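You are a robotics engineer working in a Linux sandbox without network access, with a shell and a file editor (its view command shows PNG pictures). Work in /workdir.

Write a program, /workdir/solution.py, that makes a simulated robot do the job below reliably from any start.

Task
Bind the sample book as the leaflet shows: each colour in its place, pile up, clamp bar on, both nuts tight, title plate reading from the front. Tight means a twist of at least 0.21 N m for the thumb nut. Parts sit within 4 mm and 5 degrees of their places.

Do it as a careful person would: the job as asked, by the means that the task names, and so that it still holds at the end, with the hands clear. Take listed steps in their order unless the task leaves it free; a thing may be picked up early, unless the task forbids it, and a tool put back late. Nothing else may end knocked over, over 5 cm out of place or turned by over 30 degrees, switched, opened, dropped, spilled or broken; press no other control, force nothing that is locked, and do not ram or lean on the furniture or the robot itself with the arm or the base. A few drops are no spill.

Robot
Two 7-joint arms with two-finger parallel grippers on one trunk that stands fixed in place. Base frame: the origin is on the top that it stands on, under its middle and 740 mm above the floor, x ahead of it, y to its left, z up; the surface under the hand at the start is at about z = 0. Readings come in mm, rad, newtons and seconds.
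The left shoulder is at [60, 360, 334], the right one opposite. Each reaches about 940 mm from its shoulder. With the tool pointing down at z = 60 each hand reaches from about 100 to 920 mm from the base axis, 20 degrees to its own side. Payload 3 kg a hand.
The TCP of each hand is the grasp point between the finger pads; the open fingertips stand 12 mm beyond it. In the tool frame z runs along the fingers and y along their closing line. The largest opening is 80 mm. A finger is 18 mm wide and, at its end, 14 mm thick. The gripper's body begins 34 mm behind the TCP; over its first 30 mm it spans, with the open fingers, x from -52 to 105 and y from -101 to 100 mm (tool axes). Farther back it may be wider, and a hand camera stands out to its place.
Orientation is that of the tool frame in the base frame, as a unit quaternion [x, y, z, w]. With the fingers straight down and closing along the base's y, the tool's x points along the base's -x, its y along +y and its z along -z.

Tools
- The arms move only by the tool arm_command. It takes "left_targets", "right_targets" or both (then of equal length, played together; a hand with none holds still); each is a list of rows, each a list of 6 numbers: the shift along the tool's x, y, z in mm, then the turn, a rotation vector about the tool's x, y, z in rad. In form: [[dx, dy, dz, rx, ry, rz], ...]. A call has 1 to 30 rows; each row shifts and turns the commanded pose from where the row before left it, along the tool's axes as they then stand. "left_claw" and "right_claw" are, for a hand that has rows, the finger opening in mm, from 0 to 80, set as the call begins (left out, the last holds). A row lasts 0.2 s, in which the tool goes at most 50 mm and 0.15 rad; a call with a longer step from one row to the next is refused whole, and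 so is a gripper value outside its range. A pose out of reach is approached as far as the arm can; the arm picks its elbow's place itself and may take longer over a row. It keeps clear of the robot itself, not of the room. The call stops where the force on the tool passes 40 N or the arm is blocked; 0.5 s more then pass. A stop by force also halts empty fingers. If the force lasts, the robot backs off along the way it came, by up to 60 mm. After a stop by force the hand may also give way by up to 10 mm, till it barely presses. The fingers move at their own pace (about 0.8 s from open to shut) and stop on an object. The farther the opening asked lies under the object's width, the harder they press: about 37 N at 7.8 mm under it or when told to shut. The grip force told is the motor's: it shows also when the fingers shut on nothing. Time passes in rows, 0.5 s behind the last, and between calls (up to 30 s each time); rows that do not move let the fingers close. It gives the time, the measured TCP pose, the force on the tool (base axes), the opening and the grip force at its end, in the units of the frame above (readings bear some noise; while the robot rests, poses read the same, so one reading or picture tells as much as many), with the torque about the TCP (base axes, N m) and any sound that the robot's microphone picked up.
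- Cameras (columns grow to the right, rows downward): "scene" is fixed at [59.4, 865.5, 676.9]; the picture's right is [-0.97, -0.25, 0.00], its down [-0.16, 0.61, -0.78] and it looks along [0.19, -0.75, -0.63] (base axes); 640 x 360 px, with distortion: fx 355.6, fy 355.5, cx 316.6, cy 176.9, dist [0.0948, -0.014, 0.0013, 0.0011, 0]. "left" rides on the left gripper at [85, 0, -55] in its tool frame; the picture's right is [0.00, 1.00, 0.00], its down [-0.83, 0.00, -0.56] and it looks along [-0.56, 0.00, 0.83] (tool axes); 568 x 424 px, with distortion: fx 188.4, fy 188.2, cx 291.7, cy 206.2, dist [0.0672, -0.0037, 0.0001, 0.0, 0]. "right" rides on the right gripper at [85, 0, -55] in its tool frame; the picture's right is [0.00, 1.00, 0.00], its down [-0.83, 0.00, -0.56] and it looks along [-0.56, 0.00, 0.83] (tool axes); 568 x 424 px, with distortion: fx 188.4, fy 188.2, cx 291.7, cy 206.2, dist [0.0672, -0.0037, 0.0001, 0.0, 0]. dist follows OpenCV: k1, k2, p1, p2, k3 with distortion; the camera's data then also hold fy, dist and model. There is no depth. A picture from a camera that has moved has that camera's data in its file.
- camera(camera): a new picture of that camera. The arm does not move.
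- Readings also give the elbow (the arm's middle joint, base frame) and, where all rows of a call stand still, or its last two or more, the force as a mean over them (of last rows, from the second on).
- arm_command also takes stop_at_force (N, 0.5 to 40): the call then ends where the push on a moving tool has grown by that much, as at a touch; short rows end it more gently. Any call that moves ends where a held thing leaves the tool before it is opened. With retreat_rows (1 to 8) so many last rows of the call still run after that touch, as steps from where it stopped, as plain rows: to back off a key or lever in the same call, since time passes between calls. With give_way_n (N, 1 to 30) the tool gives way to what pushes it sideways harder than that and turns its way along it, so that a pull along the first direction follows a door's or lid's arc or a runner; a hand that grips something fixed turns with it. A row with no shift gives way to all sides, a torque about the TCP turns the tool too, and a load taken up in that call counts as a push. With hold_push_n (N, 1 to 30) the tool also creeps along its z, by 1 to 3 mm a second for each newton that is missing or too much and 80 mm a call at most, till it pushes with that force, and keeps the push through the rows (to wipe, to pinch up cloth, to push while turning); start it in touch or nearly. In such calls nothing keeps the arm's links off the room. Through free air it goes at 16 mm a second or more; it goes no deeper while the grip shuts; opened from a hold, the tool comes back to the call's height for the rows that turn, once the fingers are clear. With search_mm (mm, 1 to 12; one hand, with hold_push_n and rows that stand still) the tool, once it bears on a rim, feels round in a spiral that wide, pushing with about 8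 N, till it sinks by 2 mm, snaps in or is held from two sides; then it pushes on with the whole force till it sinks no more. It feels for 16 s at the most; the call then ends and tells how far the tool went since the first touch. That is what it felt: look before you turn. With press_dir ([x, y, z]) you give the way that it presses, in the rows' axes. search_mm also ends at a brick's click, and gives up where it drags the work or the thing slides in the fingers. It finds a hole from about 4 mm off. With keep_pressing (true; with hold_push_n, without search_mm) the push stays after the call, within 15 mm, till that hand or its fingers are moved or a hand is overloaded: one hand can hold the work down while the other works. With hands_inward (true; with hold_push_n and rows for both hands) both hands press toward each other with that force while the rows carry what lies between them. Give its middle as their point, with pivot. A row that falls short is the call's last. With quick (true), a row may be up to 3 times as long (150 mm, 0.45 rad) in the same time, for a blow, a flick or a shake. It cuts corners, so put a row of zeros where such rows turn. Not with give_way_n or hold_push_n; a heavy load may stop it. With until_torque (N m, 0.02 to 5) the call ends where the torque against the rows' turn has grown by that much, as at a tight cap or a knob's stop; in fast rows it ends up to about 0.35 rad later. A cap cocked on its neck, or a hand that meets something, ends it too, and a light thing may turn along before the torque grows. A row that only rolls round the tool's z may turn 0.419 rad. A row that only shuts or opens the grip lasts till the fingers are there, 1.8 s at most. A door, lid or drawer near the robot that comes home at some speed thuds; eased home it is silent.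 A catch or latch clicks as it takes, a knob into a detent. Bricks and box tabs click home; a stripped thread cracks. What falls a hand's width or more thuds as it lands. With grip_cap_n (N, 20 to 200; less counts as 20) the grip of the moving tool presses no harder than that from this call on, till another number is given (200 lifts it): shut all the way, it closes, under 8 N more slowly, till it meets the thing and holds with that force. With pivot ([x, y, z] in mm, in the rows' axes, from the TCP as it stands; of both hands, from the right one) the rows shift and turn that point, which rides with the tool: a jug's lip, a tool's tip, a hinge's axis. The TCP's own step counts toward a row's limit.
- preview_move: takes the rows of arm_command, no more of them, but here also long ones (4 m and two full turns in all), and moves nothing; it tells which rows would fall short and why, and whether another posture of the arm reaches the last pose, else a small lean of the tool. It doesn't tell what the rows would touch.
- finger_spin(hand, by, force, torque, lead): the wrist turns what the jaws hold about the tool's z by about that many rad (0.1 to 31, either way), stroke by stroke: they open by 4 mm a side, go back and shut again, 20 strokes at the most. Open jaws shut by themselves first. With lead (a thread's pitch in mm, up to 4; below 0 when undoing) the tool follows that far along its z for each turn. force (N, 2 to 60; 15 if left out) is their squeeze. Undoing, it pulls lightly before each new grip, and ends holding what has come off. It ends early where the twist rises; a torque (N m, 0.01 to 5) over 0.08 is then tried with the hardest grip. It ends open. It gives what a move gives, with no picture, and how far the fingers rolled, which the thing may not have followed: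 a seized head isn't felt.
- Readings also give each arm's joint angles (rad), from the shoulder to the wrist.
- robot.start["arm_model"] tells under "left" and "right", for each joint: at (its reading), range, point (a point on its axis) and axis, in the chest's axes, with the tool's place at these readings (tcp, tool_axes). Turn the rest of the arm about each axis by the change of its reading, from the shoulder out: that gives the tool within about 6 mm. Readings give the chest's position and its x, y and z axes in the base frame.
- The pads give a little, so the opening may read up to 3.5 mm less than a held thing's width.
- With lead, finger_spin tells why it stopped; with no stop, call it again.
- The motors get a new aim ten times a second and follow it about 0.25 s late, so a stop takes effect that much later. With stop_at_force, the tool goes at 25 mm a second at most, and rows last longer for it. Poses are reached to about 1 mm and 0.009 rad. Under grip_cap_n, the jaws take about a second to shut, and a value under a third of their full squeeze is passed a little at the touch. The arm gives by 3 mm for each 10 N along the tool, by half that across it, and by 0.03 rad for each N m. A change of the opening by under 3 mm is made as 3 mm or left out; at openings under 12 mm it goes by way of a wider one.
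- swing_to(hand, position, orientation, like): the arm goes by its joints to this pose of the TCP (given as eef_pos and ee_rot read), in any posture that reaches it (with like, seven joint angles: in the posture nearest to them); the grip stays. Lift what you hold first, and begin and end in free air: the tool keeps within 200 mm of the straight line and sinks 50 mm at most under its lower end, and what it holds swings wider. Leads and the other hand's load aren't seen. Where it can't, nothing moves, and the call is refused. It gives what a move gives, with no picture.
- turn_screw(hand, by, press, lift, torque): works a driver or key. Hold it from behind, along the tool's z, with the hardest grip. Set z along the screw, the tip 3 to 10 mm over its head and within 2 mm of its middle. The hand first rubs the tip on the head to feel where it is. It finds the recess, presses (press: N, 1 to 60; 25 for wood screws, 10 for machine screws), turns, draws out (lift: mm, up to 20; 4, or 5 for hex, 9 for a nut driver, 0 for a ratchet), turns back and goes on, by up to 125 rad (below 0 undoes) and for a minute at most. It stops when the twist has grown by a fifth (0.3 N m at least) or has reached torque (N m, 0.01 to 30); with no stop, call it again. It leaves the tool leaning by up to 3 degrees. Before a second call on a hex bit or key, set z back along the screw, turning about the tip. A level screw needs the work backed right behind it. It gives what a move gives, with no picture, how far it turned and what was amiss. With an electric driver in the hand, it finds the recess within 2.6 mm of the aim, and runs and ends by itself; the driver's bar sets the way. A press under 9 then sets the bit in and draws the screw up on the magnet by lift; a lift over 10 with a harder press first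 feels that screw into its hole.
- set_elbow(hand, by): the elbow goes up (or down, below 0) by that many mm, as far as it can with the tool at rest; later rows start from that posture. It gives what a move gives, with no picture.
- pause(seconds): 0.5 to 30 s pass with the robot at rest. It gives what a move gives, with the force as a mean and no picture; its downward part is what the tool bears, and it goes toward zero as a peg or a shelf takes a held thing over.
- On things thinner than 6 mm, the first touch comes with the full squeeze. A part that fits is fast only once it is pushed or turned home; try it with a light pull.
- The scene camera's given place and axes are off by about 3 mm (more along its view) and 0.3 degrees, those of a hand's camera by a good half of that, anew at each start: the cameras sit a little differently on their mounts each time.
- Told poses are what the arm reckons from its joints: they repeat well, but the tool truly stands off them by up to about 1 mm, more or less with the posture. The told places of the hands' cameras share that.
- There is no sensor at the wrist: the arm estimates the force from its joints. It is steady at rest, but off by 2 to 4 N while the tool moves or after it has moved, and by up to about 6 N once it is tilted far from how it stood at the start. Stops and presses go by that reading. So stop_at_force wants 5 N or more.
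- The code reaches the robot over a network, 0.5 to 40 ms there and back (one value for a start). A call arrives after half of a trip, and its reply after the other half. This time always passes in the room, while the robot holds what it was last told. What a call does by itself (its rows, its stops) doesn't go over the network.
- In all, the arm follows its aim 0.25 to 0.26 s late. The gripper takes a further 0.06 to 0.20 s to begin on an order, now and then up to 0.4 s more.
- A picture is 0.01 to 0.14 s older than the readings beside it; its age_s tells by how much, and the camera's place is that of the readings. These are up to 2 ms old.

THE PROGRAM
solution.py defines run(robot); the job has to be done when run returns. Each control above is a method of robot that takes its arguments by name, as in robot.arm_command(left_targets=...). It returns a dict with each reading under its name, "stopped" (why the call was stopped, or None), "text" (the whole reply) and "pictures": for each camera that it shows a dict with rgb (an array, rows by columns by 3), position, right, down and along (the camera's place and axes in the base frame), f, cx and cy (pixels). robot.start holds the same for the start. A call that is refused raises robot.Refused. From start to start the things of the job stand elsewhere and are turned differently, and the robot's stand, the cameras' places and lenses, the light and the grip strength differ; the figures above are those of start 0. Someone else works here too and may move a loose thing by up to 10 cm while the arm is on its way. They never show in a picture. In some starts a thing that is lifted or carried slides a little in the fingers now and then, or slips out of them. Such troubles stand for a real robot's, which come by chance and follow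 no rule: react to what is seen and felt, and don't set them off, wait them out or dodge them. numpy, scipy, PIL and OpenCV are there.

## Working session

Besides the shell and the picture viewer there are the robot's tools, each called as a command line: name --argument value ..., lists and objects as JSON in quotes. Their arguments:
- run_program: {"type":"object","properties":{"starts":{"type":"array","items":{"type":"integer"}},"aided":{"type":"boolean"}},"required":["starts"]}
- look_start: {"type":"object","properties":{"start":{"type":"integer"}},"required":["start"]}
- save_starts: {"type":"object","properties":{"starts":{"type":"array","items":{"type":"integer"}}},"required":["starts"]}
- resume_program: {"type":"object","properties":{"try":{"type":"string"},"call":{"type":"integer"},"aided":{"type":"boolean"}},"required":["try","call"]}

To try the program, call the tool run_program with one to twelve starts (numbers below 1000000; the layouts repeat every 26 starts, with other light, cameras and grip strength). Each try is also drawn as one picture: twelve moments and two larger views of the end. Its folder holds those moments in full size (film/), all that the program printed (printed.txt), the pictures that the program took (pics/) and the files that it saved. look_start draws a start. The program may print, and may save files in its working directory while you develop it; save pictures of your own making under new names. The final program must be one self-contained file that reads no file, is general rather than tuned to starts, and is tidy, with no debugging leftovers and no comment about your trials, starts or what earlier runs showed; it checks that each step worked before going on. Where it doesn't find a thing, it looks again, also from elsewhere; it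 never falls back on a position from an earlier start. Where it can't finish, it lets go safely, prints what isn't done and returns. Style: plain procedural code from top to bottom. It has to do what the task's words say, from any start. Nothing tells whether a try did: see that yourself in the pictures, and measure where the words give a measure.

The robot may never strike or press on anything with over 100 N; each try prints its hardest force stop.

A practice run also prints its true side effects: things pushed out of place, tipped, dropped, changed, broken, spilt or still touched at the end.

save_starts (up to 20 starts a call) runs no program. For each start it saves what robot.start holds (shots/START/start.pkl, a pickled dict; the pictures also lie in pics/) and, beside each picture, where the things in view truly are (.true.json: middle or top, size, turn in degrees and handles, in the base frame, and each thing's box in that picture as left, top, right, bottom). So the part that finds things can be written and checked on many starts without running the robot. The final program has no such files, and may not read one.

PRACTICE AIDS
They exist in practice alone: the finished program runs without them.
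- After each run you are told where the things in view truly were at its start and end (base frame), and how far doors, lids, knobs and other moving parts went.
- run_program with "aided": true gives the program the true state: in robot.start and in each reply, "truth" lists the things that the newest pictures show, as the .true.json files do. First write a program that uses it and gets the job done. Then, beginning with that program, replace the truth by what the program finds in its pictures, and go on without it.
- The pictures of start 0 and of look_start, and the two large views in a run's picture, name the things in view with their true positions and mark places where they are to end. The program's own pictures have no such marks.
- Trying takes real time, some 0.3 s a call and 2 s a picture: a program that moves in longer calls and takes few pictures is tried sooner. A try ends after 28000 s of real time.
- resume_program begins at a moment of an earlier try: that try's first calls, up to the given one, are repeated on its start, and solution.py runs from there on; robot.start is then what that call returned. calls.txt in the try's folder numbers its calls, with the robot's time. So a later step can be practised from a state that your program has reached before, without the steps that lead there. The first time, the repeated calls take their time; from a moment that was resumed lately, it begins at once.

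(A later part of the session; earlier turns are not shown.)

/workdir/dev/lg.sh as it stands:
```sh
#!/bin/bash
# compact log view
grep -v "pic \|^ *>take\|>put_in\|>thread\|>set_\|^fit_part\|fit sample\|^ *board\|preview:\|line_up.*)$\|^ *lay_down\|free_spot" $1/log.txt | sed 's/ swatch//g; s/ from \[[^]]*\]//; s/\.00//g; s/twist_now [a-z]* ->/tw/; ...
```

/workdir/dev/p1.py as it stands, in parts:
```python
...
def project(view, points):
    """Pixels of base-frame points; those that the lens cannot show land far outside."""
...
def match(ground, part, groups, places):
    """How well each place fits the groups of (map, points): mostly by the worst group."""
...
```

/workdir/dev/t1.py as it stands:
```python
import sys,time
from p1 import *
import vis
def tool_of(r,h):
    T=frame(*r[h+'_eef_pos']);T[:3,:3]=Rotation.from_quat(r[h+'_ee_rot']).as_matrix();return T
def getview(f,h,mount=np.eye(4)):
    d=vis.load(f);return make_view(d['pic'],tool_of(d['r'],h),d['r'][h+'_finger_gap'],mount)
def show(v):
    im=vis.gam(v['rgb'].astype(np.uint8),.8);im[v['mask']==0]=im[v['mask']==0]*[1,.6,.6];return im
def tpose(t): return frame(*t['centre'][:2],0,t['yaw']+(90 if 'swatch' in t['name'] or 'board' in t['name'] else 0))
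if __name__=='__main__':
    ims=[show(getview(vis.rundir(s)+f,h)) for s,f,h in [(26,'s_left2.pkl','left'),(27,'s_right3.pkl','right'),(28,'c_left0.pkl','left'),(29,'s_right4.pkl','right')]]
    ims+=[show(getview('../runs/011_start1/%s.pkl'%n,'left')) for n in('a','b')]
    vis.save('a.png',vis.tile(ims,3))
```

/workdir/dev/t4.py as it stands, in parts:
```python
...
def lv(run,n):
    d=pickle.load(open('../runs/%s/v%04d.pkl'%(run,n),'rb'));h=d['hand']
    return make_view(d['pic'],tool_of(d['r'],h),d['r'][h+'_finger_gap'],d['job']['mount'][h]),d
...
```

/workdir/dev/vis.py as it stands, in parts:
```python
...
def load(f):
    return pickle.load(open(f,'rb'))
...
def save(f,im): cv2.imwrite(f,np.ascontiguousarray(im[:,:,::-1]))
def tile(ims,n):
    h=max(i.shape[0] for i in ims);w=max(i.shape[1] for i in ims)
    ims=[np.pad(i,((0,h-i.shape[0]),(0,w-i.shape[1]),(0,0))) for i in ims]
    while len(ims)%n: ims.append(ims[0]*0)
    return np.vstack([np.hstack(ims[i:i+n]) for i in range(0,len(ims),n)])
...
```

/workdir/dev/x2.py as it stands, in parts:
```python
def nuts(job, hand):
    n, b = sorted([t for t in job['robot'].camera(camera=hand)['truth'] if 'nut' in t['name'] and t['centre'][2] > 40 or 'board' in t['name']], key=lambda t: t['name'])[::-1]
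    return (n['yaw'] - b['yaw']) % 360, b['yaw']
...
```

```bash
cd /workdir; grep -H "held thing left" runs/02[0-7]_*/log.txt | cut -c1-150
```

```text
runs/026_start52/log.txt:  !!arm_command #441 t602 (404.70,110.30,125.90) (247.90,-713.20,343.70) stopped in row 6 (left hand): the held thing left th
runs/026_start52/log.txt:  !!arm_command #526 t700 (303.30,-120.20,103.00) (247.90,-713.20,343.70) stopped in row 14 (left hand): the held thing left 
runs/026_start52/log.txt:  !!arm_command #677 t930 (248.00,712.60,340.10) (304.40,232.60,84.60) stopped in row 6 (right hand): the held thing left the
runs/027_start58/log.txt:  !! #549 t884 (386.50,412.70,75.20) row 6 (left hand): the held thing left the tool 
runs/027_start58/log.txt:  !! #1588 t2559 (354.30,-415.90,53.70) row 5 (right hand): the held thing left the tool 
runs/027_start61/log.txt:  !! #236 t353 (452.50,-211.20,124.80) row 15 (right hand): the held thing left the tool 
runs/027_start61/log.txt:  !! #430 t653 (317.30,86.30,113.50) row 4 (left hand): the held thing left the tool 
runs/027_start63/log.txt:  !! #538 t772 (341.30,-304.10,66.70) row 5 (left hand): the held thing left the tool 
runs/027_start67/log.txt:  !! #313 t460 (157.20,-12.40,89.20) row 5 (right hand): the held thing left the tool 
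runs/027_start69/log.txt:  !! #1415 t2116 (429.60,144.60,81.60) row 7 (left hand): the held thing left the tool 
runs/027_start73/log.txt:  !! #199 t304 (455.50,544.60,84.00) row 6 (left hand): the held thing left the tool 
runs/027_start73/log.txt:  !! #219 t326 (455.40,409.60,125.50) row 6 (left hand): the held thing left the tool 
runs/027_start73/log.txt:  !! #925 t1379 (396.80,-115.70,95.00) row 4 (right hand): the held thing left the tool 
runs/027_start75/log.txt:  !! #859 t1386 (428.40,29.20,78.50) row 3 (right hand): the held thing left the tool 
runs/027_start75/log.txt:   !! #996 t1585 (189.20,95.40,87.50) row 4 (right hand): the held thing left the tool 
```

```bash
cd /workdir; dev/lg.sh runs/027_start75 170 | cut -c1-330 | sed -n '/fit_part blue/,/fit_part red/p' | head -70
```

```text
>fit_part blue #126
  reach_for blue False -> (right,[-29.0 0.0 14.0 y-0.0 t-0.0],75,None)
  see blue True [545.3 -196.3 0.0 y6.9 t0.0] truth (546,-197,5) -83 0
 take -> (right,[-29.2 0.2 14.2 y0.1 t0.2])
  INJECTED DROP blue [367.5 2.6 97.7 y-0.3 t0.1]
  >look_for blue #146
   see blue True [355.1 -15.7 0.0 y-0.1 t0.0] truth (354,-17,13) -90 19
  look_for -> True
 put_in -> None
  reach_for blue False -> (left,[-89.5 -6.0 17.7 y-90.0 t30.0],0,[86.  0.  0.])
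  see blue True [354.7 -15.2 7.4 y0.8 t19.9] truth (354,-17,13) -90 19
  reach_for blue False -> (right,[0.0 0.0 14.0 y-0.0 t-0.0],75,None)
  see blue True [352.8 -15.2 10.9 y-0.1 t19.0] truth (354,-17,13) -90 19
  see blue True [350.0 -15.5 11.6 y-0.1 t19.0] truth (354,-17,13) -90 19
  reach_for blue False -> (right,[0.0 0.0 14.0 y-0.0 t-0.0],75,None)
  see blue True [353.2 -15.0 10.9 y-0.1 t19.3] truth (354,-17,13) -90 19
  see blue True [350.8 -15.2 11.6 y-0.1 t19.1] truth (354,-17,13) -90 19
  reach_for blue True -> (right,[89.5 -0.0 15.0 y90.0 t-0.0],0,[-86.   0.   0.])
  see blue True [354.0 -17.1 9.5 y0.7 t18.8] truth (354,-17,13) -90 19
  see blue True [274.6 -31.9 6.1 y0.4 t12.4] truth (275,-33,11) -90 13
  reach_for blue False -> (right,[-14.5 0.0 14.0 y-0.0 t-0.0],75,None)
  see blue True [275.5 -31.1 5.1 y0.8 t12.9] truth (275,-33,11) -90 13
  touch (260.80,-35.70,23.60)
  see blue True [272.0 -31.4 6.5 y0.9 t13.6] truth (275,-33,11) -90 13
  reach_for blue False -> (right,[-14.5 0.0 14.0 y-0.0 t-0.0],75,None)
  see blue True [275.6 -31.4 4.9 y0.7 t13.1] truth (275,-33,11) -90 13
  touch (260.50,-35.70,23.10)
  see blue True [274.9 -31.3 5.8 y0.5 t12.6] truth (275,-33,11) -90 13
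  reach_for blue True -> (right,[89.5 -0.0 15.0 y90.0 t-0.0],0,[-31.   0.   0.])
  see blue True [274.3 -32.0 6.5 y0.4 t12.4] truth (275,-33,11) -90 13
  see blue True [249.7 -34.9 6.7 y0.1 t12.3] truth (250,-35,10) -90 12
  reach_for blue False -> (right,[0.0 0.0 14.0 y-0.0 t-0.0],75,None)
  see blue True [248.9 -34.0 7.1 y0.3 t11.3] truth (250,-35,10) -90 12
  touch (250.10,-36.90,22)
  see blue True [249.0 -33.9 6.7 y0.3 t11.5] truth (250,-35,10) -90 12
  reach_for blue False -> (right,[0.0 0.0 14.0 y-0.0 t-0.0],75,None)
  see blue True [249.1 -34.0 7.1 y0.3 t11.5] truth (250,-35,10) -90 12
  touch (248.90,-37.20,22.10)
  see blue True [249.1 -34.0 7.1 y0.4 t11.5] truth (250,-35,10) -90 12
  reach_for blue True -> (left,[-89.5 0.0 15.0 y-90.0 t-0.0],0,[31.  0.  0.])
  see blue True [249.7 -33.3 7.0 y0.6 t11.8] truth (250,-35,10) -90 12
  touch (160.10,-37.80,22.80)
  see blue True [249.5 -33.1 7.1 y0.5 t11.8] truth (250,-35,10) -90 12
  reach_for blue False -> (right,[0.0 0.0 14.0 y-0.0 t-0.0],75,None)
  see blue True [249.0 -33.5 7.1 y0.3 t11.6] truth (250,-35,10) -90 12
  touch (248.50,-35.90,22.70)
  see blue True [249.0 -33.6 7.2 y0.3 t11.6] truth (250,-35,10) -90 12
  reach_for blue False -> (right,[0.0 0.0 14.0 y-0.0 t-0.0],75,None)
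  see blue True [248.9 -33.7 7.1 y0.3 t11.4] truth (250,-35,10) -90 12
  touch (249.30,-36,22.60)
  see blue True [249.2 -33.6 7.1 y0.3 t11.4] truth (250,-35,10) -90 12
  reach_for blue True -> (left,[-89.5 0.0 15.0 y-90.0 t-0.0],0,[31.  0.  0.])
  see blue True [249.7 -33.1 7.0 y0.6 t11.9] truth (250,-35,10) -90 12
  touch (160.30,-36.90,23)
  see blue True [249.6 -33.0 6.9 y0.6 t11.9] truth (250,-35,10) -90 12
  reach_for blue False -> (right,[0.0 0.0 14.0 y-0.0 t-0.0],75,None)
  see blue True [248.7 -33.6 7.3 y0.4 t11.6] truth (250,-35,10) -90 12
 take -> (right,[0.2 -0.2 14.8 y-0.2 t-0.1])
  fit blue ([317.1 88.3 97.9 y0.2 t0.9],0.96) off [-0.0 1.5 -0.4 y-0.2 t0.6] truth (319,87,102) -90 1
59.85 59.75 38.15 1.35   thread_on -> True
 put_in -> [369.1 43.3 20.4 y0.3 t0.3]
 fit blue ([372.1 42.3 18.3 y-0.2 t0.8],0.95) off [1.6 -0.6 -0.7 y-0.3 t0.8] truth (371,42,25) -90 0
 sits right blue -> True
>fit_part red #356
```

```bash
cd /workdir; dev/lg.sh runs/027_start75 170 | cut -c1-300 | sed -n '/fit_part first/,$p' | grep -v reach_for | head -60; echo; grep -h -A12 "INJECTED DROP\|held thing left" runs/027_*/log.txt | grep -A1 "^ *>look_for" | grep -c . 
```

```text
>fit_part first nut #592
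  see first nut True [377.9 -249.4 0.0 y0.0 t0.0] ((284,402,8),-124,0) ((378,-250,8),-126,0)
 take -> (right,[-0.1 0.3 15.4 y14.7 t0.1])
  fit first nut ([319.2 87.6 98.9 y-14.7 t0.5],0.70) off [-1.0 1.5 0.5 y0.0 t0.3] ((284,402,8),-124,0) ((320,86,106),-141,0)
14.18 13.78 7.48   set_on_post -> True
 put_in -> [426.4 29.3 73.0 y-0.2 t0.3]
 >tighten right first nut [426.4 29.3 73.0 y-0.2 t0.3] #618
0.06 -0.03 -0.04 0.04 -0.02 -0.04 0.04 -0.02 0.01 -0.01 0.02 0.05 0.01 -0.14   !! #708 t1199 (426.90,29.50,83.30) row 10: TQ 
0.05 0.03 0.04 0.02 0 0.04   !! #731 t1233 (427.80,29.30,83.30) row 8: TQ 
0.29 0.27 0.13 0.16 0.09 -0.14   !! #745 t1250 (427.20,29.30,83.50) row 6: TQ 
0.28 0.14 0.16 0.09 -0.08   !! #759 t1266 (427.10,28.90,82.20) row 6: TQ 
0.27 0.18 0.18 0.12 0.08 -0.08   !! #771 t1281 (426.30,29.80,82.50) row 5: TQ 
0.18 0.26 0.26 0.22 0.11 0.09 -0.18 0.02   !! #785 t1297 (426.60,29.50,81.60) row 6: TQ 
0.19 0.25 0.10 0.04 0.02   !! #796 t1311 (426.50,29.20,81.90) row 6: TQ 
0.31 0.25 0.24 0.24 0.13 -0.04 -0.03   !! #809 t1327 (426.40,29.90,82.30) row 6: TQ 
0.17 0.16 0.11 0.20 0.08 0.03   !! #824 t1344 (427.20,29.60,81.80) row 6: TQ 
0.35 0.16 0.29 0.18 0.14 -0.10 0.05   !! #837 t1360 (426.30,29.80,81.80) row 6: TQ 
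0.16 0.23 0.11 0.11 0.01 0.01   !! #852 t1377 (426.30,30.10,82) row 10: TQ 
0.26 0.23 0.27 -0.02 0.18   !! #859 t1386 (428.40,29.20,78.50) row 3: the held thing left the tool 
-0.08  tighten -> False
 sits right first nut -> False
 >look_for first nut #879
  see first nut True [425.7 -11.8 57.7 y0.0 t0.0] ((284,402,8),-124,0) ((423,-9,73),170,0)
 look_for -> True
  see first nut True [422.8 -6.9 63.5 y0.0 t0.0] ((284,402,8),-124,0) ((423,-9,73),170,0)
  see first nut True [423.3 -7.3 63.9 y0.0 t0.0] ((284,402,8),-124,0) ((423,-9,73),170,0)
 take -> (right,[0.6 -0.1 15.2 y45.0 t-0.0])
  fit first nut ([320.8 86.7 89.6 y-44.8 t1.3],0.56) off [1.4 2.7 -0.4 y0.0 t1.0] ((284,402,8),-124,0) ((318,85,99),113,11)
  line_up right first nut [0.6 -0.1 15.2 y45.0 t-0.0] -> None
  >lay_down right first nut [0.6 -0.1 15.2 y45.0 t-0.0] #904
   !! #907 t1456 (181.40,96.20,84) row 3: the force on the tool passed its limit at 40 N (the readings are from after the stop) 
 put_in -> None
  see first nut False  ((284,402,8),-124,0) ((186,96,73),112,0)
  >look_for first nut #914
   see first nut True [187.2 96.5 62.2 y0.0 t0.0] ((284,402,8),-124,0) ((187,96,73),112,0)
  look_for -> True
  see first nut False  ((284,402,8),-124,0) ((187,96,73),112,0)
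  >look_for first nut #924
   see first nut True [186.9 96.5 63.6 y0.0 t0.0] ((284,402,8),-124,0) ((187,96,73),112,0)
  look_for -> True
  see first nut True [186.3 97.8 62.3 y0.0 t0.0] ((284,402,8),-124,0) ((187,96,73),112,0)
 take -> (right,[-0.3 -0.1 15.9 y75.0 t-0.1])
  fit first nut ([320.1 87.1 95.2 y-74.7 t1.8],0.70) off [-0.9 2.4 -2.3 y0.0 t1.7] ((284,402,8),-124,0) ((317,86,105),25,8)
  line_up right first nut [-0.3 -0.1 15.9 y75.0 t-0.1] -> None
  >lay_down right first nut [-0.3 -0.1 15.9 y75.0 t-0.1] #950
   !! #953 t1534 (180.90,96.30,77.70) row 4: the force on the tool passed its limit at 40 N (the readings are from after the stop) 
 put_in -> None
  see first nut True [179.2 97.9 65.2 y0.0 t0.0] ((284,402,8),-124,0) ((180,97,73),23,0)
  see first nut True [179.8 98.6 63.3 y0.0 t0.0] ((284,402,8),-124,0) ((180,97,73),23,0)
 take -> (right,[0.6 0.2 15.0 y150.4 t-0.2])
  fit first nut ([316.6 88.0 88.7 y-150.2 t7.4],1) off [3.1 -2.9 -1.3 y0.0 t1.2] ((284,402,8),-124,0) ((315,87,97),-64,10)
  line_up right first nut [0.6 0.2 15.0 y150.4 t-0.2] -> None
  >lay_down right first nut [0.6 0.2 15.0 y150.4 t-0.2] #972
   !! #975 t1561 (180.90,95.60,81.40) row 3: the force on the tool passed its limit at 40 N (the readings are from after the stop) 
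 put_in -> None
  see first nut True [175.3 97.3 65.2 y0.0 t0.0] ((284,402,8),-124,0) ((176,96,73),-58,0)
  see first nut True [176.0 98.3 62.8 y0.0 t0.0] ((284,402,8),-124,0) ((176,96,73),-58,0)
 take -> (right,[-0.3 -0.3 15.3 y-135.0 t-0.4])
  fit first nut ([313.4 86.3 94.1 y135.3 t7.1],0.93) off [2.5 0.3 1.2 y0.0 t1.1] ((284,402,8),-124,0) ((312,85,102),-109,8)
  line_up right first nut [-0.3 -0.3 15.3 y-135.0 t-0.4] -> None

146
```

```bash
cd /workdir; cat > dev/t16.py <<'E'
# outcome of every drop: truth of the part in the first pictures after it
import glob,re,pickle,sys
for d in sorted(glob.glob('/workdir/runs/'+sys.argv[1])):
    L=open(d+'/log.txt').read().split('\n'); part=None
    for i,l in enumerate(L):
        m=re.match(r'>fit_part (.*) #',l)
        if m: part=m[1]
        if 'INJECTED' in l or 'held thing left' in l:
            nxt=[x for x in L[i:i+40] if x.strip().startswith('see ')][:2]
            print(d[-7:],'INJ ' if 'INJ' in l else 'REAL',part,'|',' || '.join(x.strip()[4+len(part):].replace('truth','') for x in nxt[:1])[:150])
E
python3 dev/t16.py '027_*'
```

```text
start57 INJ  purple swatch |  True [293.8 97.5 30.5 y1.1 t18.8]  (293.00,97.00,33.00) -90.00 17
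start57 INJ  green swatch |  True [388.7 -53.9 22.3 y-1.5 t42.5]  (389.00,-57.00,24.00) -90.00 49
start57 INJ  clamp bar |  False   (316.00,141.00,25.00) -115.00 14
start57 INJ  first nut |  True [236.2 121.8 6.9 y0.0 t0.0] ((337.00,281.00,8.00),83.00,0) ((236.00,122.00,19.00),-15.00,0)
start57 INJ  second nut |  True [286.4 148.7 0.0 y6.6 t0.0] ((287.00,149.00,8.00),-20.00,180) ((428.00,-23.00,73.00),-132.00,0)
start57 INJ  title plate |  True [326.5 91.6 45.4 y-89.8 t8.2]  (327.00,89.00,44.00) -90.00 0
start58 INJ  purple swatch |  True [240.8 179.0 10.3 y-1.2 t21.2]  (240.00,181.00,16.00) -91.00 24
start58 INJ  clamp bar |  True [390.7 -37.4 33.5 y88.5 t23.3]  (390.00,-39.00,38.00) -91.00 23
start58 REAL first nut |  True [407.9 368.6 0.0 y10.3 t0.0] ((407.00,369.00,8.00),-69.00,180) ((361.00,-279.00,8.00),18.00,0)
start58 INJ  second nut |  True [298.9 203.1 0.0 y-7.7 t0.0] ((429.00,26.00,73.00),-159.00,0) ((298.00,204.00,8.00),-75.00,180)
start58 REAL title plate |  True [352.1 -408.1 0.0 y-83.2 t0.0]  (352.00,-408.00,7.00) -83.00 0
start61 REAL beige swatch |  True [457.8 -225.4 8.6 y166.0 t7.7]  (459.00,-225.00,12.00) 77.00 8
start61 INJ  black swatch |  True [304.6 19.4 29.1 y-0.9 t15.8]  (303.00,19.00,34.00) -90.00 22
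start61 REAL black swatch |  True [318.9 97.8 34.4 y-3.3 t18.5]  (317.00,98.00,40.00) -93.00 22
start61 INJ  clamp bar |  True [329.0 -5.9 32.1 y-90.6 t21.1]  (329.00,-9.00,34.00) 89.00 20
start63 REAL second nut |  True [346.0 -310.0 0.0 y0.0 t0.0] ((377.00,-22.00,73.00),75.00,0) ((344.00,-309.00,10.00),125.00,38)
start67 REAL yellow swatch |  True [144.2 -24.1 0.0 y159.7 t0.0]  (145.00,-24.00,5.00) 70.00 0
start69 INJ  red swatch |  True [285.0 68.4 24.5 y-0.3 t14.2]  (284.00,68.00,30.00) -90.00 12
start69 INJ  beige swatch |  True [408.0 92.7 51.6 y3.3 t33.1]  (408.00,91.00,57.00) -88.00 32
start69 INJ  green swatch |  True [236.6 79.3 15.2 y-1.1 t19.3]  (235.00,79.00,19.00) -91.00 18
start69 INJ  yellow swatch |  True [287.5 -8.4 14.1 y2.1 t23.0]  (288.00,-11.00,19.00) -88.00 33
start69 INJ  black swatch |  True [347.5 187.1 7.9 y0.7 t14.5]  (347.00,188.00,13.00) -89.00 18
start69 REAL second nut | e True [382.2 -357.8 0.0 y-9.2 t0.0]  (383.00,-358.00,7.00) -9.00 0
start69 INJ  title plate |  True [389.2 122.7 68.6 y-90.2 t15.1]  (392.00,117.00,62.00) -92.00 0
start73 REAL orange swatch |  True [456.1 544.8 0.0 y31.3 t0.0]  (456.00,546.00,5.00) -59.00 0
start73 REAL orange swatch |  True [462.8 474.0 0.0 y26.2 t0.0]  (463.00,475.00,5.00) -64.00 0
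start73 INJ  yellow swatch |  True [224.7 194.5 17.3 y-1.0 t19.4]  (221.00,196.00,15.00) -91.00 16
start73 INJ  first nut |  True [291.5 144.9 32.1 y0.0 t0.0] ((224.00,523.00,8.00),87.00,0) ((294.00,146.00,29.00),167.00,16)
start73 REAL title plate |  False   (388.00,-161.00,7.00) -18.00 0
start74 INJ  black swatch |  True [290.4 25.9 27.4 y0.6 t20.4]  (289.00,28.00,31.00) -90.00 19
start74 INJ  second nut |  True [285.2 113.2 8.6 y0.0 t0.0] ((427.00,27.00,73.00),116.00,0) ((287.00,114.00,30.00),136.00,38)
start75 INJ  blue swatch |  True [355.1 -15.7 0.0 y-0.1 t0.0]  (354.00,-17.00,13.00) -90.00 19
start75 REAL first nut |  True [425.7 -11.8 57.7 y0.0 t0.0] ((284.00,402.00,8.00),-124.00,0) ((423.00,-9.00,73.00),170.00,0)
start75 REAL first nut |  True [280.5 101.2 63.5 y0.0 t0.0] ((284.00,402.00,8.00),-124.00,0) ((279.00,99.00,73.00),-107.00,0)
start77 INJ  orange swatch |  True [273.4 213.2 23.3 y0.2 t14.0]  (273.00,213.00,27.00) -90.00 12
start77 INJ  purple swatch |  True [230.2 222.8 17.9 y-0.1 t18.3]  (228.00,223.00,17.00) -90.00 15
start77 INJ  green swatch |  True [249.6 147.7 17.2 y0.6 t9.2]  (249.00,148.00,21.00) -89.00 7
start77 INJ  clamp bar |  True [311.2 226.2 29.4 y-90.3 t1.5]  (312.00,226.00,34.00) 90.00 0
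start80 INJ  blue swatch |  True [318.2 224.5 35.3 y3.2 t21.4]  (320.00,222.00,25.00) -90.00 0
start80 INJ  red swatch |  True [341.6 63.6 4.8 y-0.4 t10.3]  (340.00,63.00,10.00) -90.00 12
start80 INJ  orange swatch |  True [305.4 183.5 29.2 y-0.0 t2.8]  (305.00,184.00,34.00) -90.00 0
start80 INJ  yellow swatch |  True [234.4 157.8 13.3 y-0.9 t23.5]  (232.00,158.00,18.00) -91.00 22
start80 INJ  clamp bar |  True [288.7 206.0 19.7 y-90.3 t3.6]  (288.00,206.00,25.00) 90.00 0
```

```bash
cd /workdir; for s in 61 77 80; do echo "=== $s"; dev/lg.sh runs/027_start$s 130 | cut -c1-200 | sed -n '/fit_part clamp/,$p' | sed -n '5,24p'; done;  echo "=== 69"; dev/lg.sh runs/027_start69 130 | cut -c1-200 | sed -n '/fit_part title/,$p' | sed -n '5,50p'
```

```text
=== 61
  INJECTED DROP clamp bar [338.1 10.4 97.7 y89.8 t0.0]
  >look_for clamp bar #530
   see clamp bar True [329.0 -5.9 32.1 y-90.6 t21.1] truth (329,-9,34) 89 20
  look_for -> True
 put_in -> None
  reach_for clamp bar False -> (right,[0.0 0.0 14.0 y180.0 t-0.0],44,None)
  see clamp bar False  truth (329,-9,34) 89 20
  >look_for clamp bar #538
   see clamp bar False  truth (329,-9,34) 89 20
   see clamp bar True [320.9 74.4 31.4 y-84.3 t15.4] truth (329,-9,34) 89 20
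  look_for -> True
  reach_for clamp bar False -> (left,[74.0 0.0 16.9 y-0.0 t30.0],36,None)
  see clamp bar True [329.0 -6.5 30.0 y-89.3 t20.9] truth (329,-9,34) 89 20
  reach_for clamp bar False -> (right,[0.0 0.0 14.0 y180.0 t-0.0],44,None)
  see clamp bar False  truth (329,-9,34) 89 20
  >look_for clamp bar #554
   see clamp bar True [330.0 -6.8 30.5 y86.9 t20.7] truth (329,-9,34) 89 20
  look_for -> True
  reach_for clamp bar False -> (right,[0.0 0.0 14.0 y180.0 t-0.0],44,None)
  see clamp bar False  truth (329,-9,34) 89 20
=== 77
  INJECTED DROP clamp bar [311.2 227.0 97.9 y-90.1 t0.3]
  >look_for clamp bar #503
   see clamp bar True [311.2 226.2 29.4 y-90.3 t1.5] truth (312,226,34) 90 0
  look_for -> True
 put_in -> None
  reach_for clamp bar False -> (right,[-55.5 0.0 14.0 y180.0 t-0.0],36,None)
  see clamp bar False  truth (312,226,34) 90 0
  >look_for clamp bar #512
   see clamp bar False  truth (312,226,34) 90 0
   see clamp bar True [310.1 226.0 27.2 y-89.8 t3.8] truth (312,226,34) 90 0
  look_for -> True
(1 travels failed)   reach_for clamp bar False -> (right,[-55.5 0.0 14.0 y180.0 t-0.0],36,None)
  see clamp bar False  truth (312,226,34) 90 0
  >look_for clamp bar #530
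   see clamp bar True [310.9 226.3 27.8 y-90.3 t2.0] truth (312,226,34) 90 0
  look_for -> True
(1 travels failed)   reach_for clamp bar False -> (right,[-55.5 0.0 14.0 y180.0 t-0.0],36,None)
  see clamp bar False  truth (312,226,34) 90 0
  >look_for clamp bar #546
   see clamp bar False  truth (312,226,34) 90 0
=== 80
  INJECTED DROP clamp bar [314.2 205.4 98.1 y89.6 t0.1]
  >look_for clamp bar #598
   see clamp bar True [288.7 206.0 19.7 y-90.3 t3.6] truth (288,206,25) 90 0
  look_for -> True
 put_in -> None
  reach_for clamp bar False -> (right,[-74.0 0.0 14.0 y180.0 t-0.0],36,None)
  see clamp bar False  truth (288,206,25) 90 0
  >look_for clamp bar #607
   see clamp bar True [289.4 206.4 19.8 y-90.4 t2.6] truth (288,206,25) 90 0
  look_for -> True
(1 travels failed)   reach_for clamp bar False -> (right,[-74.0 0.0 14.0 y180.0 t-0.0],36,None)
  see clamp bar False  truth (288,206,25) 90 0
  >look_for clamp bar #623
   see clamp bar True [288.9 206.0 20.0 y89.8 t2.9] truth (288,206,25) 90 0
  look_for -> True
(1 travels failed)   reach_for clamp bar False -> (right,[74.0 0.0 14.0 y-0.0 t-0.0],36,None)
  see clamp bar False  truth (288,206,25) 90 0
  >look_for clamp bar #639
   see clamp bar True [288.8 205.9 20.0 y89.7 t3.3] truth (288,206,25) 90 0
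  look_for -> True
=== 69
  INJECTED DROP title plate [377.1 148.8 98.2 y-91.8 t0.3]
  >look_for title plate #1453
   see title plate True [389.2 122.7 68.6 y-90.2 t15.1] truth (392,117,62) -92 0
  look_for -> True
 put_in -> None
  reach_for title plate False -> (left,[0.0 0.0 17.0 y-0.0 t-0.0],44,None)
  see title plate True [391.3 121.1 62.5 y-91.1 t7.0] truth (392,117,62) -92 0
  reach_for title plate False -> (left,[0.0 0.0 17.0 y-0.0 t-0.0],44,None)
  see title plate True [392.1 118.0 56.4 y-92.0 t2.0] truth (392,117,62) -92 0
  reach_for title plate False -> (left,[0.0 0.0 18.1 y-0.0 t8.0],31,None)
  see title plate True [392.0 117.1 55.4 y-92.0 t0.1] truth (392,117,62) -92 0
  reach_for title plate False -> (right,[24.5 0.0 19.9 y180.0 t30.0],31,None)
  see title plate True [391.3 117.8 56.0 y-91.9 t1.2] truth (392,117,62) -92 0
 take -> (right,[24.5 -0.5 20.4 y-179.8 t29.8])
  fit title plate ([343.2 147.3 96.1 y-92.1 t0.8],0.66) off [0.1 -0.7 -1.4 y-0.5 t0.7] truth (343,147,104) -92 1
  line_up right title plate [24.5 -0.5 20.4 y-179.8 t29.8] -> None
  >lay_down right title plate [24.5 -0.5 20.4 y-179.8 t29.8] #1482
 put_in -> None
  reach_for title plate False -> (right,[0.0 0.0 17.0 y180.0 t-0.0],44,None)
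  see title plate True [162.7 27.4 0.0 y-91.7 t0.0] truth (163,27,7) -92 0
 take -> (right,[0.1 -0.1 17.2 y179.7 t-0.1])
  fit title plate ([340.2 67.6 98.7 y-91.5 t0.5],0.79) off [-0.3 -0.4 0.0 y-0.0 t0.1] truth (340,67,105) -92 0
  line_up right title plate [0.1 -0.1 17.2 y179.7 t-0.1] -> None
  >lay_down right title plate [0.1 -0.1 17.2 y179.7 t-0.1] #1501
 put_in -> None
  reach_for title plate False -> (left,[0.0 0.0 17.0 y-0.0 t-0.0],44,None)
  see title plate True [291.1 -76.5 0.0 y-2.0 t0.0] truth (291,-77,7) -2 0
 take -> (left,[0.2 -0.4 17.6 y0.0 t-0.0])
  fit title plate ([343.1 114.8 97.1 y-91.3 t0.2],0.92) off [-0.5 -0.1 -0.6 y-0.1 t0.1] truth (343,115,104) -91 0
  line_up left title plate [0.2 -0.4 17.6 y0.0 t-0.0] -> None
  >lay_down left title plate [0.2 -0.4 17.6 y0.0 t-0.0] #1523
 put_in -> None
  reach_for title plate False -> (left,[0.0 0.0 17.0 y-0.0 t-0.0],44,None)
  see title plate True [378.3 275.6 0.0 y-90.9 t0.0] truth (378,275,7) -91 0
 take -> (left,[-0.2 -0.6 17.4 y0.0 t-0.1])
  fit title plate ([342.5 112.8 97.9 y-91.5 t0.2],0.88) off [1.0 -0.2 -0.4 y0.1 t0.1] truth (342,113,105) -92 0
  line_up left title plate [-0.2 -0.6 17.4 y0.0 t-0.1] -> None
  >lay_down left title plate [-0.2 -0.6 17.4 y0.0 t-0.1] #1542
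 put_in -> None
  reach_for title plate False -> (left,[0.0 0.0 17.0 y-0.0 t-0.0],44,None)
  see title plate True [378.4 275.6 0.0 y-91.7 t0.0] truth (378,275,7) -92 0
 take -> (left,[-0.3 0.7 17.1 y0.1 t-0.2])
  fit title plate ([342.5 112.9 96.8 y-91.9 t0.1],0.80) off [1.1 1.4 -0.8 y0.2 t0.1] truth (342,114,104) -92 0
  line_up left title plate [-0.3 0.7 17.1 y0.1 t-0.2] -> None
  >lay_down left title plate [-0.3 0.7 17.1 y0.1 t-0.2] #1561
 put_in -> None
```

```bash
cd /workdir; for s in 67 68 73 58; do echo "=== $s"; dev/lg.sh runs/027_start$s 130 | sed -n '/fit_part first/,$p' | grep "TQ\|tighten\|^ fit .* nut" | sed 's/ *!! #[0-9]* t[0-9]* (.*,\(.*\)) row \([0-9]*\): TQ/ [z\1 r\2]/; s/(\[.*off \[[^]]*\]//' | tr '\n' '|' | cut -c1-2600; echo; done
```

```text
=== 67
 >tighten left first nut [424.1 27.3 73.5 y-0.3 t0.4] #469|-0.05 [z85.50 r7] |0.12 0 0.01 0.13 0.04 -0.03 0.16 0.06 0 -0.02 [z85.50 r15] |0.14 0.20 0.05 0.17 0.16 0.05 [z84.50 r15] |0.10 0.12 0.17 0.38 0.23 0.08 0.21 0.10 [z84.70 r10] |0.40 0.49 0.57  tighten -> True| fit first nut  ((425,28,73),-13,0) ((332,-182,8),109,0)| >tighten right second nut [427.9 142.9 72.3 y-1.4 t0.0] #616|0.05 [z85.30 r6] |0.24 0.19 0.13 0.15 0.05 [z86 r6] |0.13 0.21 0.14 0.18 0.12 0.06 [z85.40 r7] |0.31 0.15 0.21 0.18 0.29 0.18 0.17 0.05 [z86.10 r9] |0.04 0.15 0.22 0.33 0.17 0.21 -0.04 [z85.30 r6] |0.37 0.12 0.09 0.08 0.29 0.02 [z85.60 r8] |0.14 0.14 0.33 0.18 0.25 0.34 [z83.50 r12] |0.77 0.90 0.51  tighten -> True| fit second nut  ((424,28,73),-13,0) ((427,142,73),20,0)|>tighten_again right first nut #779| >tighten right first nut [423.9 28.3 65.5 y-1.6 t0.0] #783|0.40 [z84.90 r4] |0.43 0.58 0.36 0.41 0.46 0.17 0.15 0.20 [z85 r4] |0.59 0.43 0.50 0.35 0.39 0.19 -0.02 [z84.80 r4] |0.64 0.40 0.43 0.35 0.41 0.20 0.02 0.34 [z85.20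 r4] |0.54 0.66 0.47 0.56  tighten -> True|tighten_again -> True|>tighten_again right second nut #844| >tighten right second nut [427.1 142.3 65.5 y-1.6 t0.0] #848|0.11 [z84.50 r5] |0.72 0.64 0.50  tighten -> True|tighten_again -> True|

=== 68
 >tighten right first nut [428.7 28.3 71.6 y0.2 t0.3] #421|0 0.08 -0.23 [z85.70 r7] |0.04 -0.01 -0.13 -0.16 [z85.90 r6] |-0.17 -0.19 0.07 -0.14 [z84.70 r13] |0.03 0.02 0.10 0 0.10 0.12 0.37 0.16  tighten -> True| fit first nut  ((262,380,8),-148,0) ((429,29,78),121,0)| fit first nut  ((262,380,8),-148,0) ((429,29,78),121,0)| >tighten right second nut [428.9 142.6 71.8 y0.3 t0.3] #662|-0.06 [z85.10 r6] |0.06 0.15 -0.05 -0.02 -0.01 0.14 -0.22 [z85.10 r6] |0.06 -0.09 -0.14 -0.02 0.10 -0.15 -0.08 -0.01 -0.02 -0.06 0.03 -0.15 [z84.70 r12] |-0.12 0.05 0.09 -0.03 -0.01 -0.12 [z84.50 r16] |0.05 0.11 0 0.04 [z83.70 r8] |0.21 0.38 0.51  tighten -> True| fit second nut  ((429,144,73),140,0) ((429,30,78),121,0)|>tighten_again right first nut #798| >tighten right first nut [430.2 29.5 65.6 y-0.0 t0.0] #802|-0.04 0.07 0.02 -0.06 -0.03 -0.04 -0.33 [z85.40 r5] |0.11 -0.04 -0.02 0.03 -0.10 [z85.10 r9] |-0.06 -0.09 0.03 -0.17 [z85 r7] |-0.04 -0.10 -0.04 -0.15 [z84.10 r7] |0.12 -0.07 -0.12 -0.14 [z84.90 r12] |-0.04 -0.04 -0.13 -0.05 -0.02 [z84.80 r10] |0.06 0.11 0 -0.06 [z85 r4] |0.60 0.48 0.72  tighten -> True|tighten_again -> True|>tighten_again right second nut #933| >tighten right second nut [430.3 143.5 65.6 y-0.0 t0.0] #937|0.13 [z84.80 r4] |0.32 0.21 0.06 -0.02 -0.17 [z83.40 r5] |0.44 0.59 0.41  tighten -> True|tighten_again -> True|

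=== 73
 >tighten left first nut [428.4 126.8 74.3 y-0.1 t0.4] #517|-0.11 [z83.30 r8] |0.20 0.20 0.12 0.20 0.14 0.11 0.16 0.15 -0.07 -0.09 [z85.20 r8] |0.14 0.05 0.13 -0.05 -0.05 -0.16 [z84.40 r7] |0.02 0.09 0.07 0.08 0.14 0.21 0.20 0.03 -0.06 -0.05 -0.07 0 -0.05 0.02 -0.05 [z83.70 r16] |0.15 0.08 -0.04 0.06 -0.21 [z85.60 r8] |-0.09 -0.01 0 -0.04 0.01 -0.10 [z85 r7] |0.03 -0.03 0.08 -0.11 [z84.80 r6] |0.03 0.06 0.06 -0.19 0.02 [z83.70 r9] |0.31 0.30 0.42  tighten -> True| fit first nut  ((224,523,8),87,0) ((429,128,73),171,0)| >tighten left second nut [429.6 241.3 72.4 y-0.7 t0.1] #714|0.03 -0.05 -0.11 -0.04 [z83.60 r7] |0.22 0.12 0.09 0 -0.02 -0.10 0.04 -0.08 [z84.20 r12] |0.27 0.17 -0.01 0.03 -0.14 [z84.60 r8] |-0.09 -0.05 -0.02 0.04 0.08 0 0.10 0.06 0.01 -0.09 -0.04 [z82.90 r10] |-0.04 0.07 -0.03 0.01 [z83.50 r6] |0.46 0.25 0.24 0.38 0.22 0.24 0.06 -0.07 -0.16 [z84.90 r4] |0.30 0.41 0.32  tighten -> True| fit second nut  ((430,243,73),4,0) ((426,129,73),170,0)|>tighten_again left first nut #875| >tighten left first nut [426.6 128.3 65.4 y-2.0 t0.0] #879|0.10 [z85 r4] |0.28 0.27 0.45  tighten -> True|tighten_again -> True|>tighten_again left second nut #893| >tighten left second nut [430.6 242.2 65.5 y-2.0 t0.0] #897|0.19 [z84.60 r4] |0.41 0.39 0.40  tighten -> True|tighten_again -> True|

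=== 58
 >tighten left first nut [428.9 27.6 72.0 y0.2 t0.0] #573| tighten -> False| fit first nut  ((397,26,63),-113,0) ((361,-279,8),18,0)| fit first nut  ((397,26,63),-113,0) ((361,-279,8),18,0)| fit first nut  ((397,26,63),-113,0) ((361,-279,8),18,0)| >tighten left first nut [428.3 26.7 71.5 y-0.5 t0.0] #936|0.11 0.05 0.13 0.07 0.11 0.14 0.13 0.05 0.15 0.05 0.10 0.06 0.01 0.13 0.04 0.12 [z85.50 r6] |0.34 0.37 0.47 0.41 0.28 0.26 0.26 0 0.20 [z84.80 r4] |0.32 0.29 0.29 0.22 0.20 0.20 [z85.70 r4] |0.41 0.37 0.37 0.22 0.29 0.16 0.11 [z85.10 r4] |0.37 0.46 0.33 0.47 0.30 0.17 0.04 0.08 [z85.10 r4] |0.39 0.38 0.43 0.33 0.25 0.11 0 [z85.30 r4] |0.44 0.47 0.43 0.32 0.32 0.25 0.17 -0.02 -0.01 [z85 r4] |0.45 0.50 0.29 0.28 0.36 0.21 0.10 -0.04 [z85 r4] |0.59 0.45 0.32 0.27 0.31 0.26 0.10 -0.07 [z84.60 r4] |0.63 0.51 0.44  tighten -> True| fit first nut  ((429,26,73),-159,0) ((361,-279,8),18,0)| >tighten right second nut [427.7 139.8 71.3 y0.5 t0.3] #1213|-0.05 0.07 -0.03 -0.01 0.04 -0.01 0.07 0.01 0.07 0.01 -0.09 -0.03 0.01 0.04 0.13 0.09 0.05 0.09 0.04 -0.05 0 -0.05 -0.02 -0.08 0.08  tighten -> False| fit second nut  ((429,26,73),-159,0) ((428,140,73),63,180)|>tighten_again right first nut #1390| >tighten right first nut [429.2 26.0 65.5 y0.5 t0.1] #1394|0.05 [z85 r4] |0.62 0.57 0.37  tighten -> True|tighten_again -> True|>tighten_again right second nut #1407| >tighten right second nut [428.2 140.0 65.5 y0.5 t0.1] #1411|0.11 -0.03 -0.04 [z83.80 r6] |0 0.14 0.09 0.05 0.01 -0.09 0.01 0.03 -0.05 -0.08 0 0.04 0 -0.04 -0.02 0.11 0.11 0.02 0.03 0.08 0.05 0.03 0.18 0.12 0.06  tighten -> False|tighten_again -> False|
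```

```bash
cd /workdir; cat dev/t4.py | head -40; python3 - <<'E'
import glob,pickle
for s in (57,58,61,63,67,68,69,73,74,75,77,80):
    g=[]
    for f in sorted(glob.glob(f'/workdir/runs/027_start{s}/v*.pkl'))[14:40]:
        d=pickle.load(open(f,'rb')); h=d['hand']
        if 50<d['r'][h+'_finger_gap']<58: g.append((h[0],round(d['r'][h+'_grip_force'])))
    print(s,g[:6])
d=pickle.load(open('/workdir/runs/027_start63/v0553.pkl','rb')) if 0 else d
print([t for t in d['truth'] if 'nut' in t['name'] or 'board' in t['name']])
E
```

```text
import sys,pickle
from p1 import *
import vis
from t1 import show,tool_of
def lv(run,n):
    d=pickle.load(open('../runs/%s/v%04d.pkl'%(run,n),'rb'));h=d['hand']
    return make_view(d['pic'],tool_of(d['r'],h),d['r'][h+'_finger_gap'],d['job']['mount'][h]),d
def draw(im,v,pts,col=(0,255,0),k=1):
    for u in project(v,pts): cv2.circle(im,(int(round((u[0]+.5)*k-.5)),int(round((u[1]+.5)*k-.5))),1,col,-1)
if __name__=='__main__':
    run=sys.argv[1];ims=[]
    for n in sys.argv[2:]:
        v,d=lv(run,int(n));ims.append(show(v))
    vis.save('a.png',vis.tile(ims,2))
57 [('l', 24), ('r', 25), ('r', 25), ('l', 25), ('l', 25), ('r', 25)]
58 [('l', 30), ('r', 30), ('r', 28), ('r', 29), ('l', 31), ('l', 28)]
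61 [('l', 38), ('r', 38), ('r', 38), ('r', 38), ('l', 38), ('l', 38)]
63 [('l', 39), ('r', 39), ('r', 39), ('l', 38), ('l', 39), ('r', 39)]
67 [('l', 36), ('r', 36), ('r', 36), ('l', 36), ('l', 35), ('r', 36)]
68 [('l', 37), ('r', 37), ('r', 37), ('l', 36), ('l', 37), ('r', 37)]
69 [('l', 23), ('r', 23), ('r', 23), ('l', 23), ('l', 23), ('l', 23)]
73 [('l', 26), ('r', 26), ('r', 27), ('r', 27), ('l', 27), ('l', 26)]
74 [('l', 42), ('r', 42), ('r', 41), ('l', 42), ('l', 43), ('r', 42)]
75 [('l', 22), ('r', 22)]
77 [('l', 29), ('l', 29), ('r', 29), ('l', 29), ('r', 29)]
80 [('l', 23), ('l', 22), ('l', 23), ('l', 23), ('l', 23), ('l', 23)]
[{'name': 'thumb nut', 'centre': [198.0, 551.0, 8.0], 'size': [28.0, 28.0, 15.0], 'yaw': -95.0, 'tilt': 0, 'foot_top_z': [0.0, 15.0]}, {'name': 'thumb nut', 'centre': [292.0, -51.0, 8.0], 'size': [28.0, 28.0, 15.0], 'yaw': -77.0, 'tilt': 0, 'foot_top_z': [0.0, 15.0]}, {'name': 'sample board', 'centre': [339.0, 185.0, 39.0], 'size': [190.0, 220.0, 79.0], 'yaw': -90.0, 'tilt': 0, 'foot_top_z': [0.0, 79.0]}]
```

```bash
cd /workdir/dev; cat > t17.py <<'E'
# crops of nuts that are not upright
import glob,pickle,sys
from t4 import *
rows=[]
seen={}
for run in sorted(glob.glob('../runs/02[67]_*')):
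    for f in sorted(glob.glob(run+'/v*.pkl')):
        d=pickle.load(open(f,'rb'))
        for t in d['truth']:
            if 'nut' in t['name'] and (t['tilt']>12 or 12<t['centre'][2]<68):
                rows.append((run.split('/')[-1],int(f[-8:-4]),d['hand'],tuple(t['centre']),t['yaw'],t['tilt'],tuple(np.round(d['r'][d['hand']+'_eef_pos']))))
pickle.dump(rows,open('cache/nuts.pkl','wb'))
import collections
c=collections.OrderedDict()
for r in rows: c.setdefault((r[0],r[3],r[5]),[]).append(r[1])
for k,v in c.items(): print(k,len(v),v[:8])
E
python3 t17.py | sed 's/\.0//g'
```

```text
('027_start57', (236, 122, 19), 0) 2 [521, 527]
('027_start57', (287, 149, 8), 180) 2 [680, 683]
('027_start57', (320, 33, 105), 180) 1 [693]
('027_start57', (427, 91, 73), 180) 3 [781, 784, 787]
('027_start57', (426, 92, 73), 180) 10 [1089, 1107, 1110, 1119, 1122, 1133, 1136, 1146]
('027_start57', (427, 92, 73), 180) 1 [1175]
('027_start58', (407, 369, 8), 180) 2 [555, 558]
('027_start58', (320, 85, 107), 180) 1 [569]
('027_start58', (397, 26, 63), 0) 106 [583, 586, 589, 592, 595, 603, 606, 609]
('027_start58', (298, 204, 8), 180) 2 [1195, 1201]
('027_start58', (320, 83, 106), 180) 1 [1210]
('027_start58', (428, 140, 73), 180) 5 [1390, 1582, 1594, 1597, 1609]
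('027_start58', (431, 140, 73), 180) 1 [1622]
('027_start63', (344, -309, 10), 38) 55 [547, 553, 559, 568, 574, 583, 589, 598]
('027_start73', (294, 146, 29), 16) 3 [485, 488, 491]
('027_start73', (322, 185, 94), 14) 1 [505]
('027_start74', (287, 114, 30), 38) 31 [652, 655, 658, 661, 664, 667, 670, 673]
('027_start74', (319, 84, 108), 37) 1 [753]
('027_start74', (180, 51, 10), 38) 1 [765]
('027_start74', (318, 82, 108), 37) 1 [776]
('027_start74', (181, 95, 13), 90) 1 [786]
('027_start74', (313, 83, 112), 90) 1 [796]
('027_start74', (178, 93, 13), 90) 38 [806, 811, 814, 820, 825, 828, 835, 840]
('027_start74', (182, 90, 13), 90) 3 [1009, 1014, 1017]
```

```bash
cd /workdir/dev; cat > t18.py <<'E'
from t4 import *
rows=pickle.load(open('cache/nuts.pkl','rb'))
pick=[('57',680),('57',683),('57',693),('57',784),('58',555),('58',558),('58',569),('58',1210),('63',547),('63',553),('63',559),('63',574),('74',753),('74',765),('74',776),('74',786),('74',796),('74',806),('74',811),('74',820),('58',583),('58',595),('73',505),('57',527)]
ims=[]
for s,n in pick:
    r=[r for r in rows if r[0].endswith(s) and r[1]==n][0]
    v,d=lv(r[0],n); u=project(v,np.array([r[3]]))[0]; dist=np.linalg.norm(v['pose'][:3,3]-r[3]); half=int(26*188/dist*1.15)
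    im=cv2.getRectSubPix(d['pic']['rgb'],(2*half,2*half),tuple(map(float,u))); im=cv2.resize(im,(240,240),interpolation=cv2.INTER_CUBIC)
    cv2.putText(im,'%s/%d t%d d%d'%(s,n,r[5],dist),(2,14),0,.5,(255,0,0),1); ims.append(im)
vis.save('a.png',vis.tile(ims,6))
E
python3 t18.py
```

```text
(no output)
```

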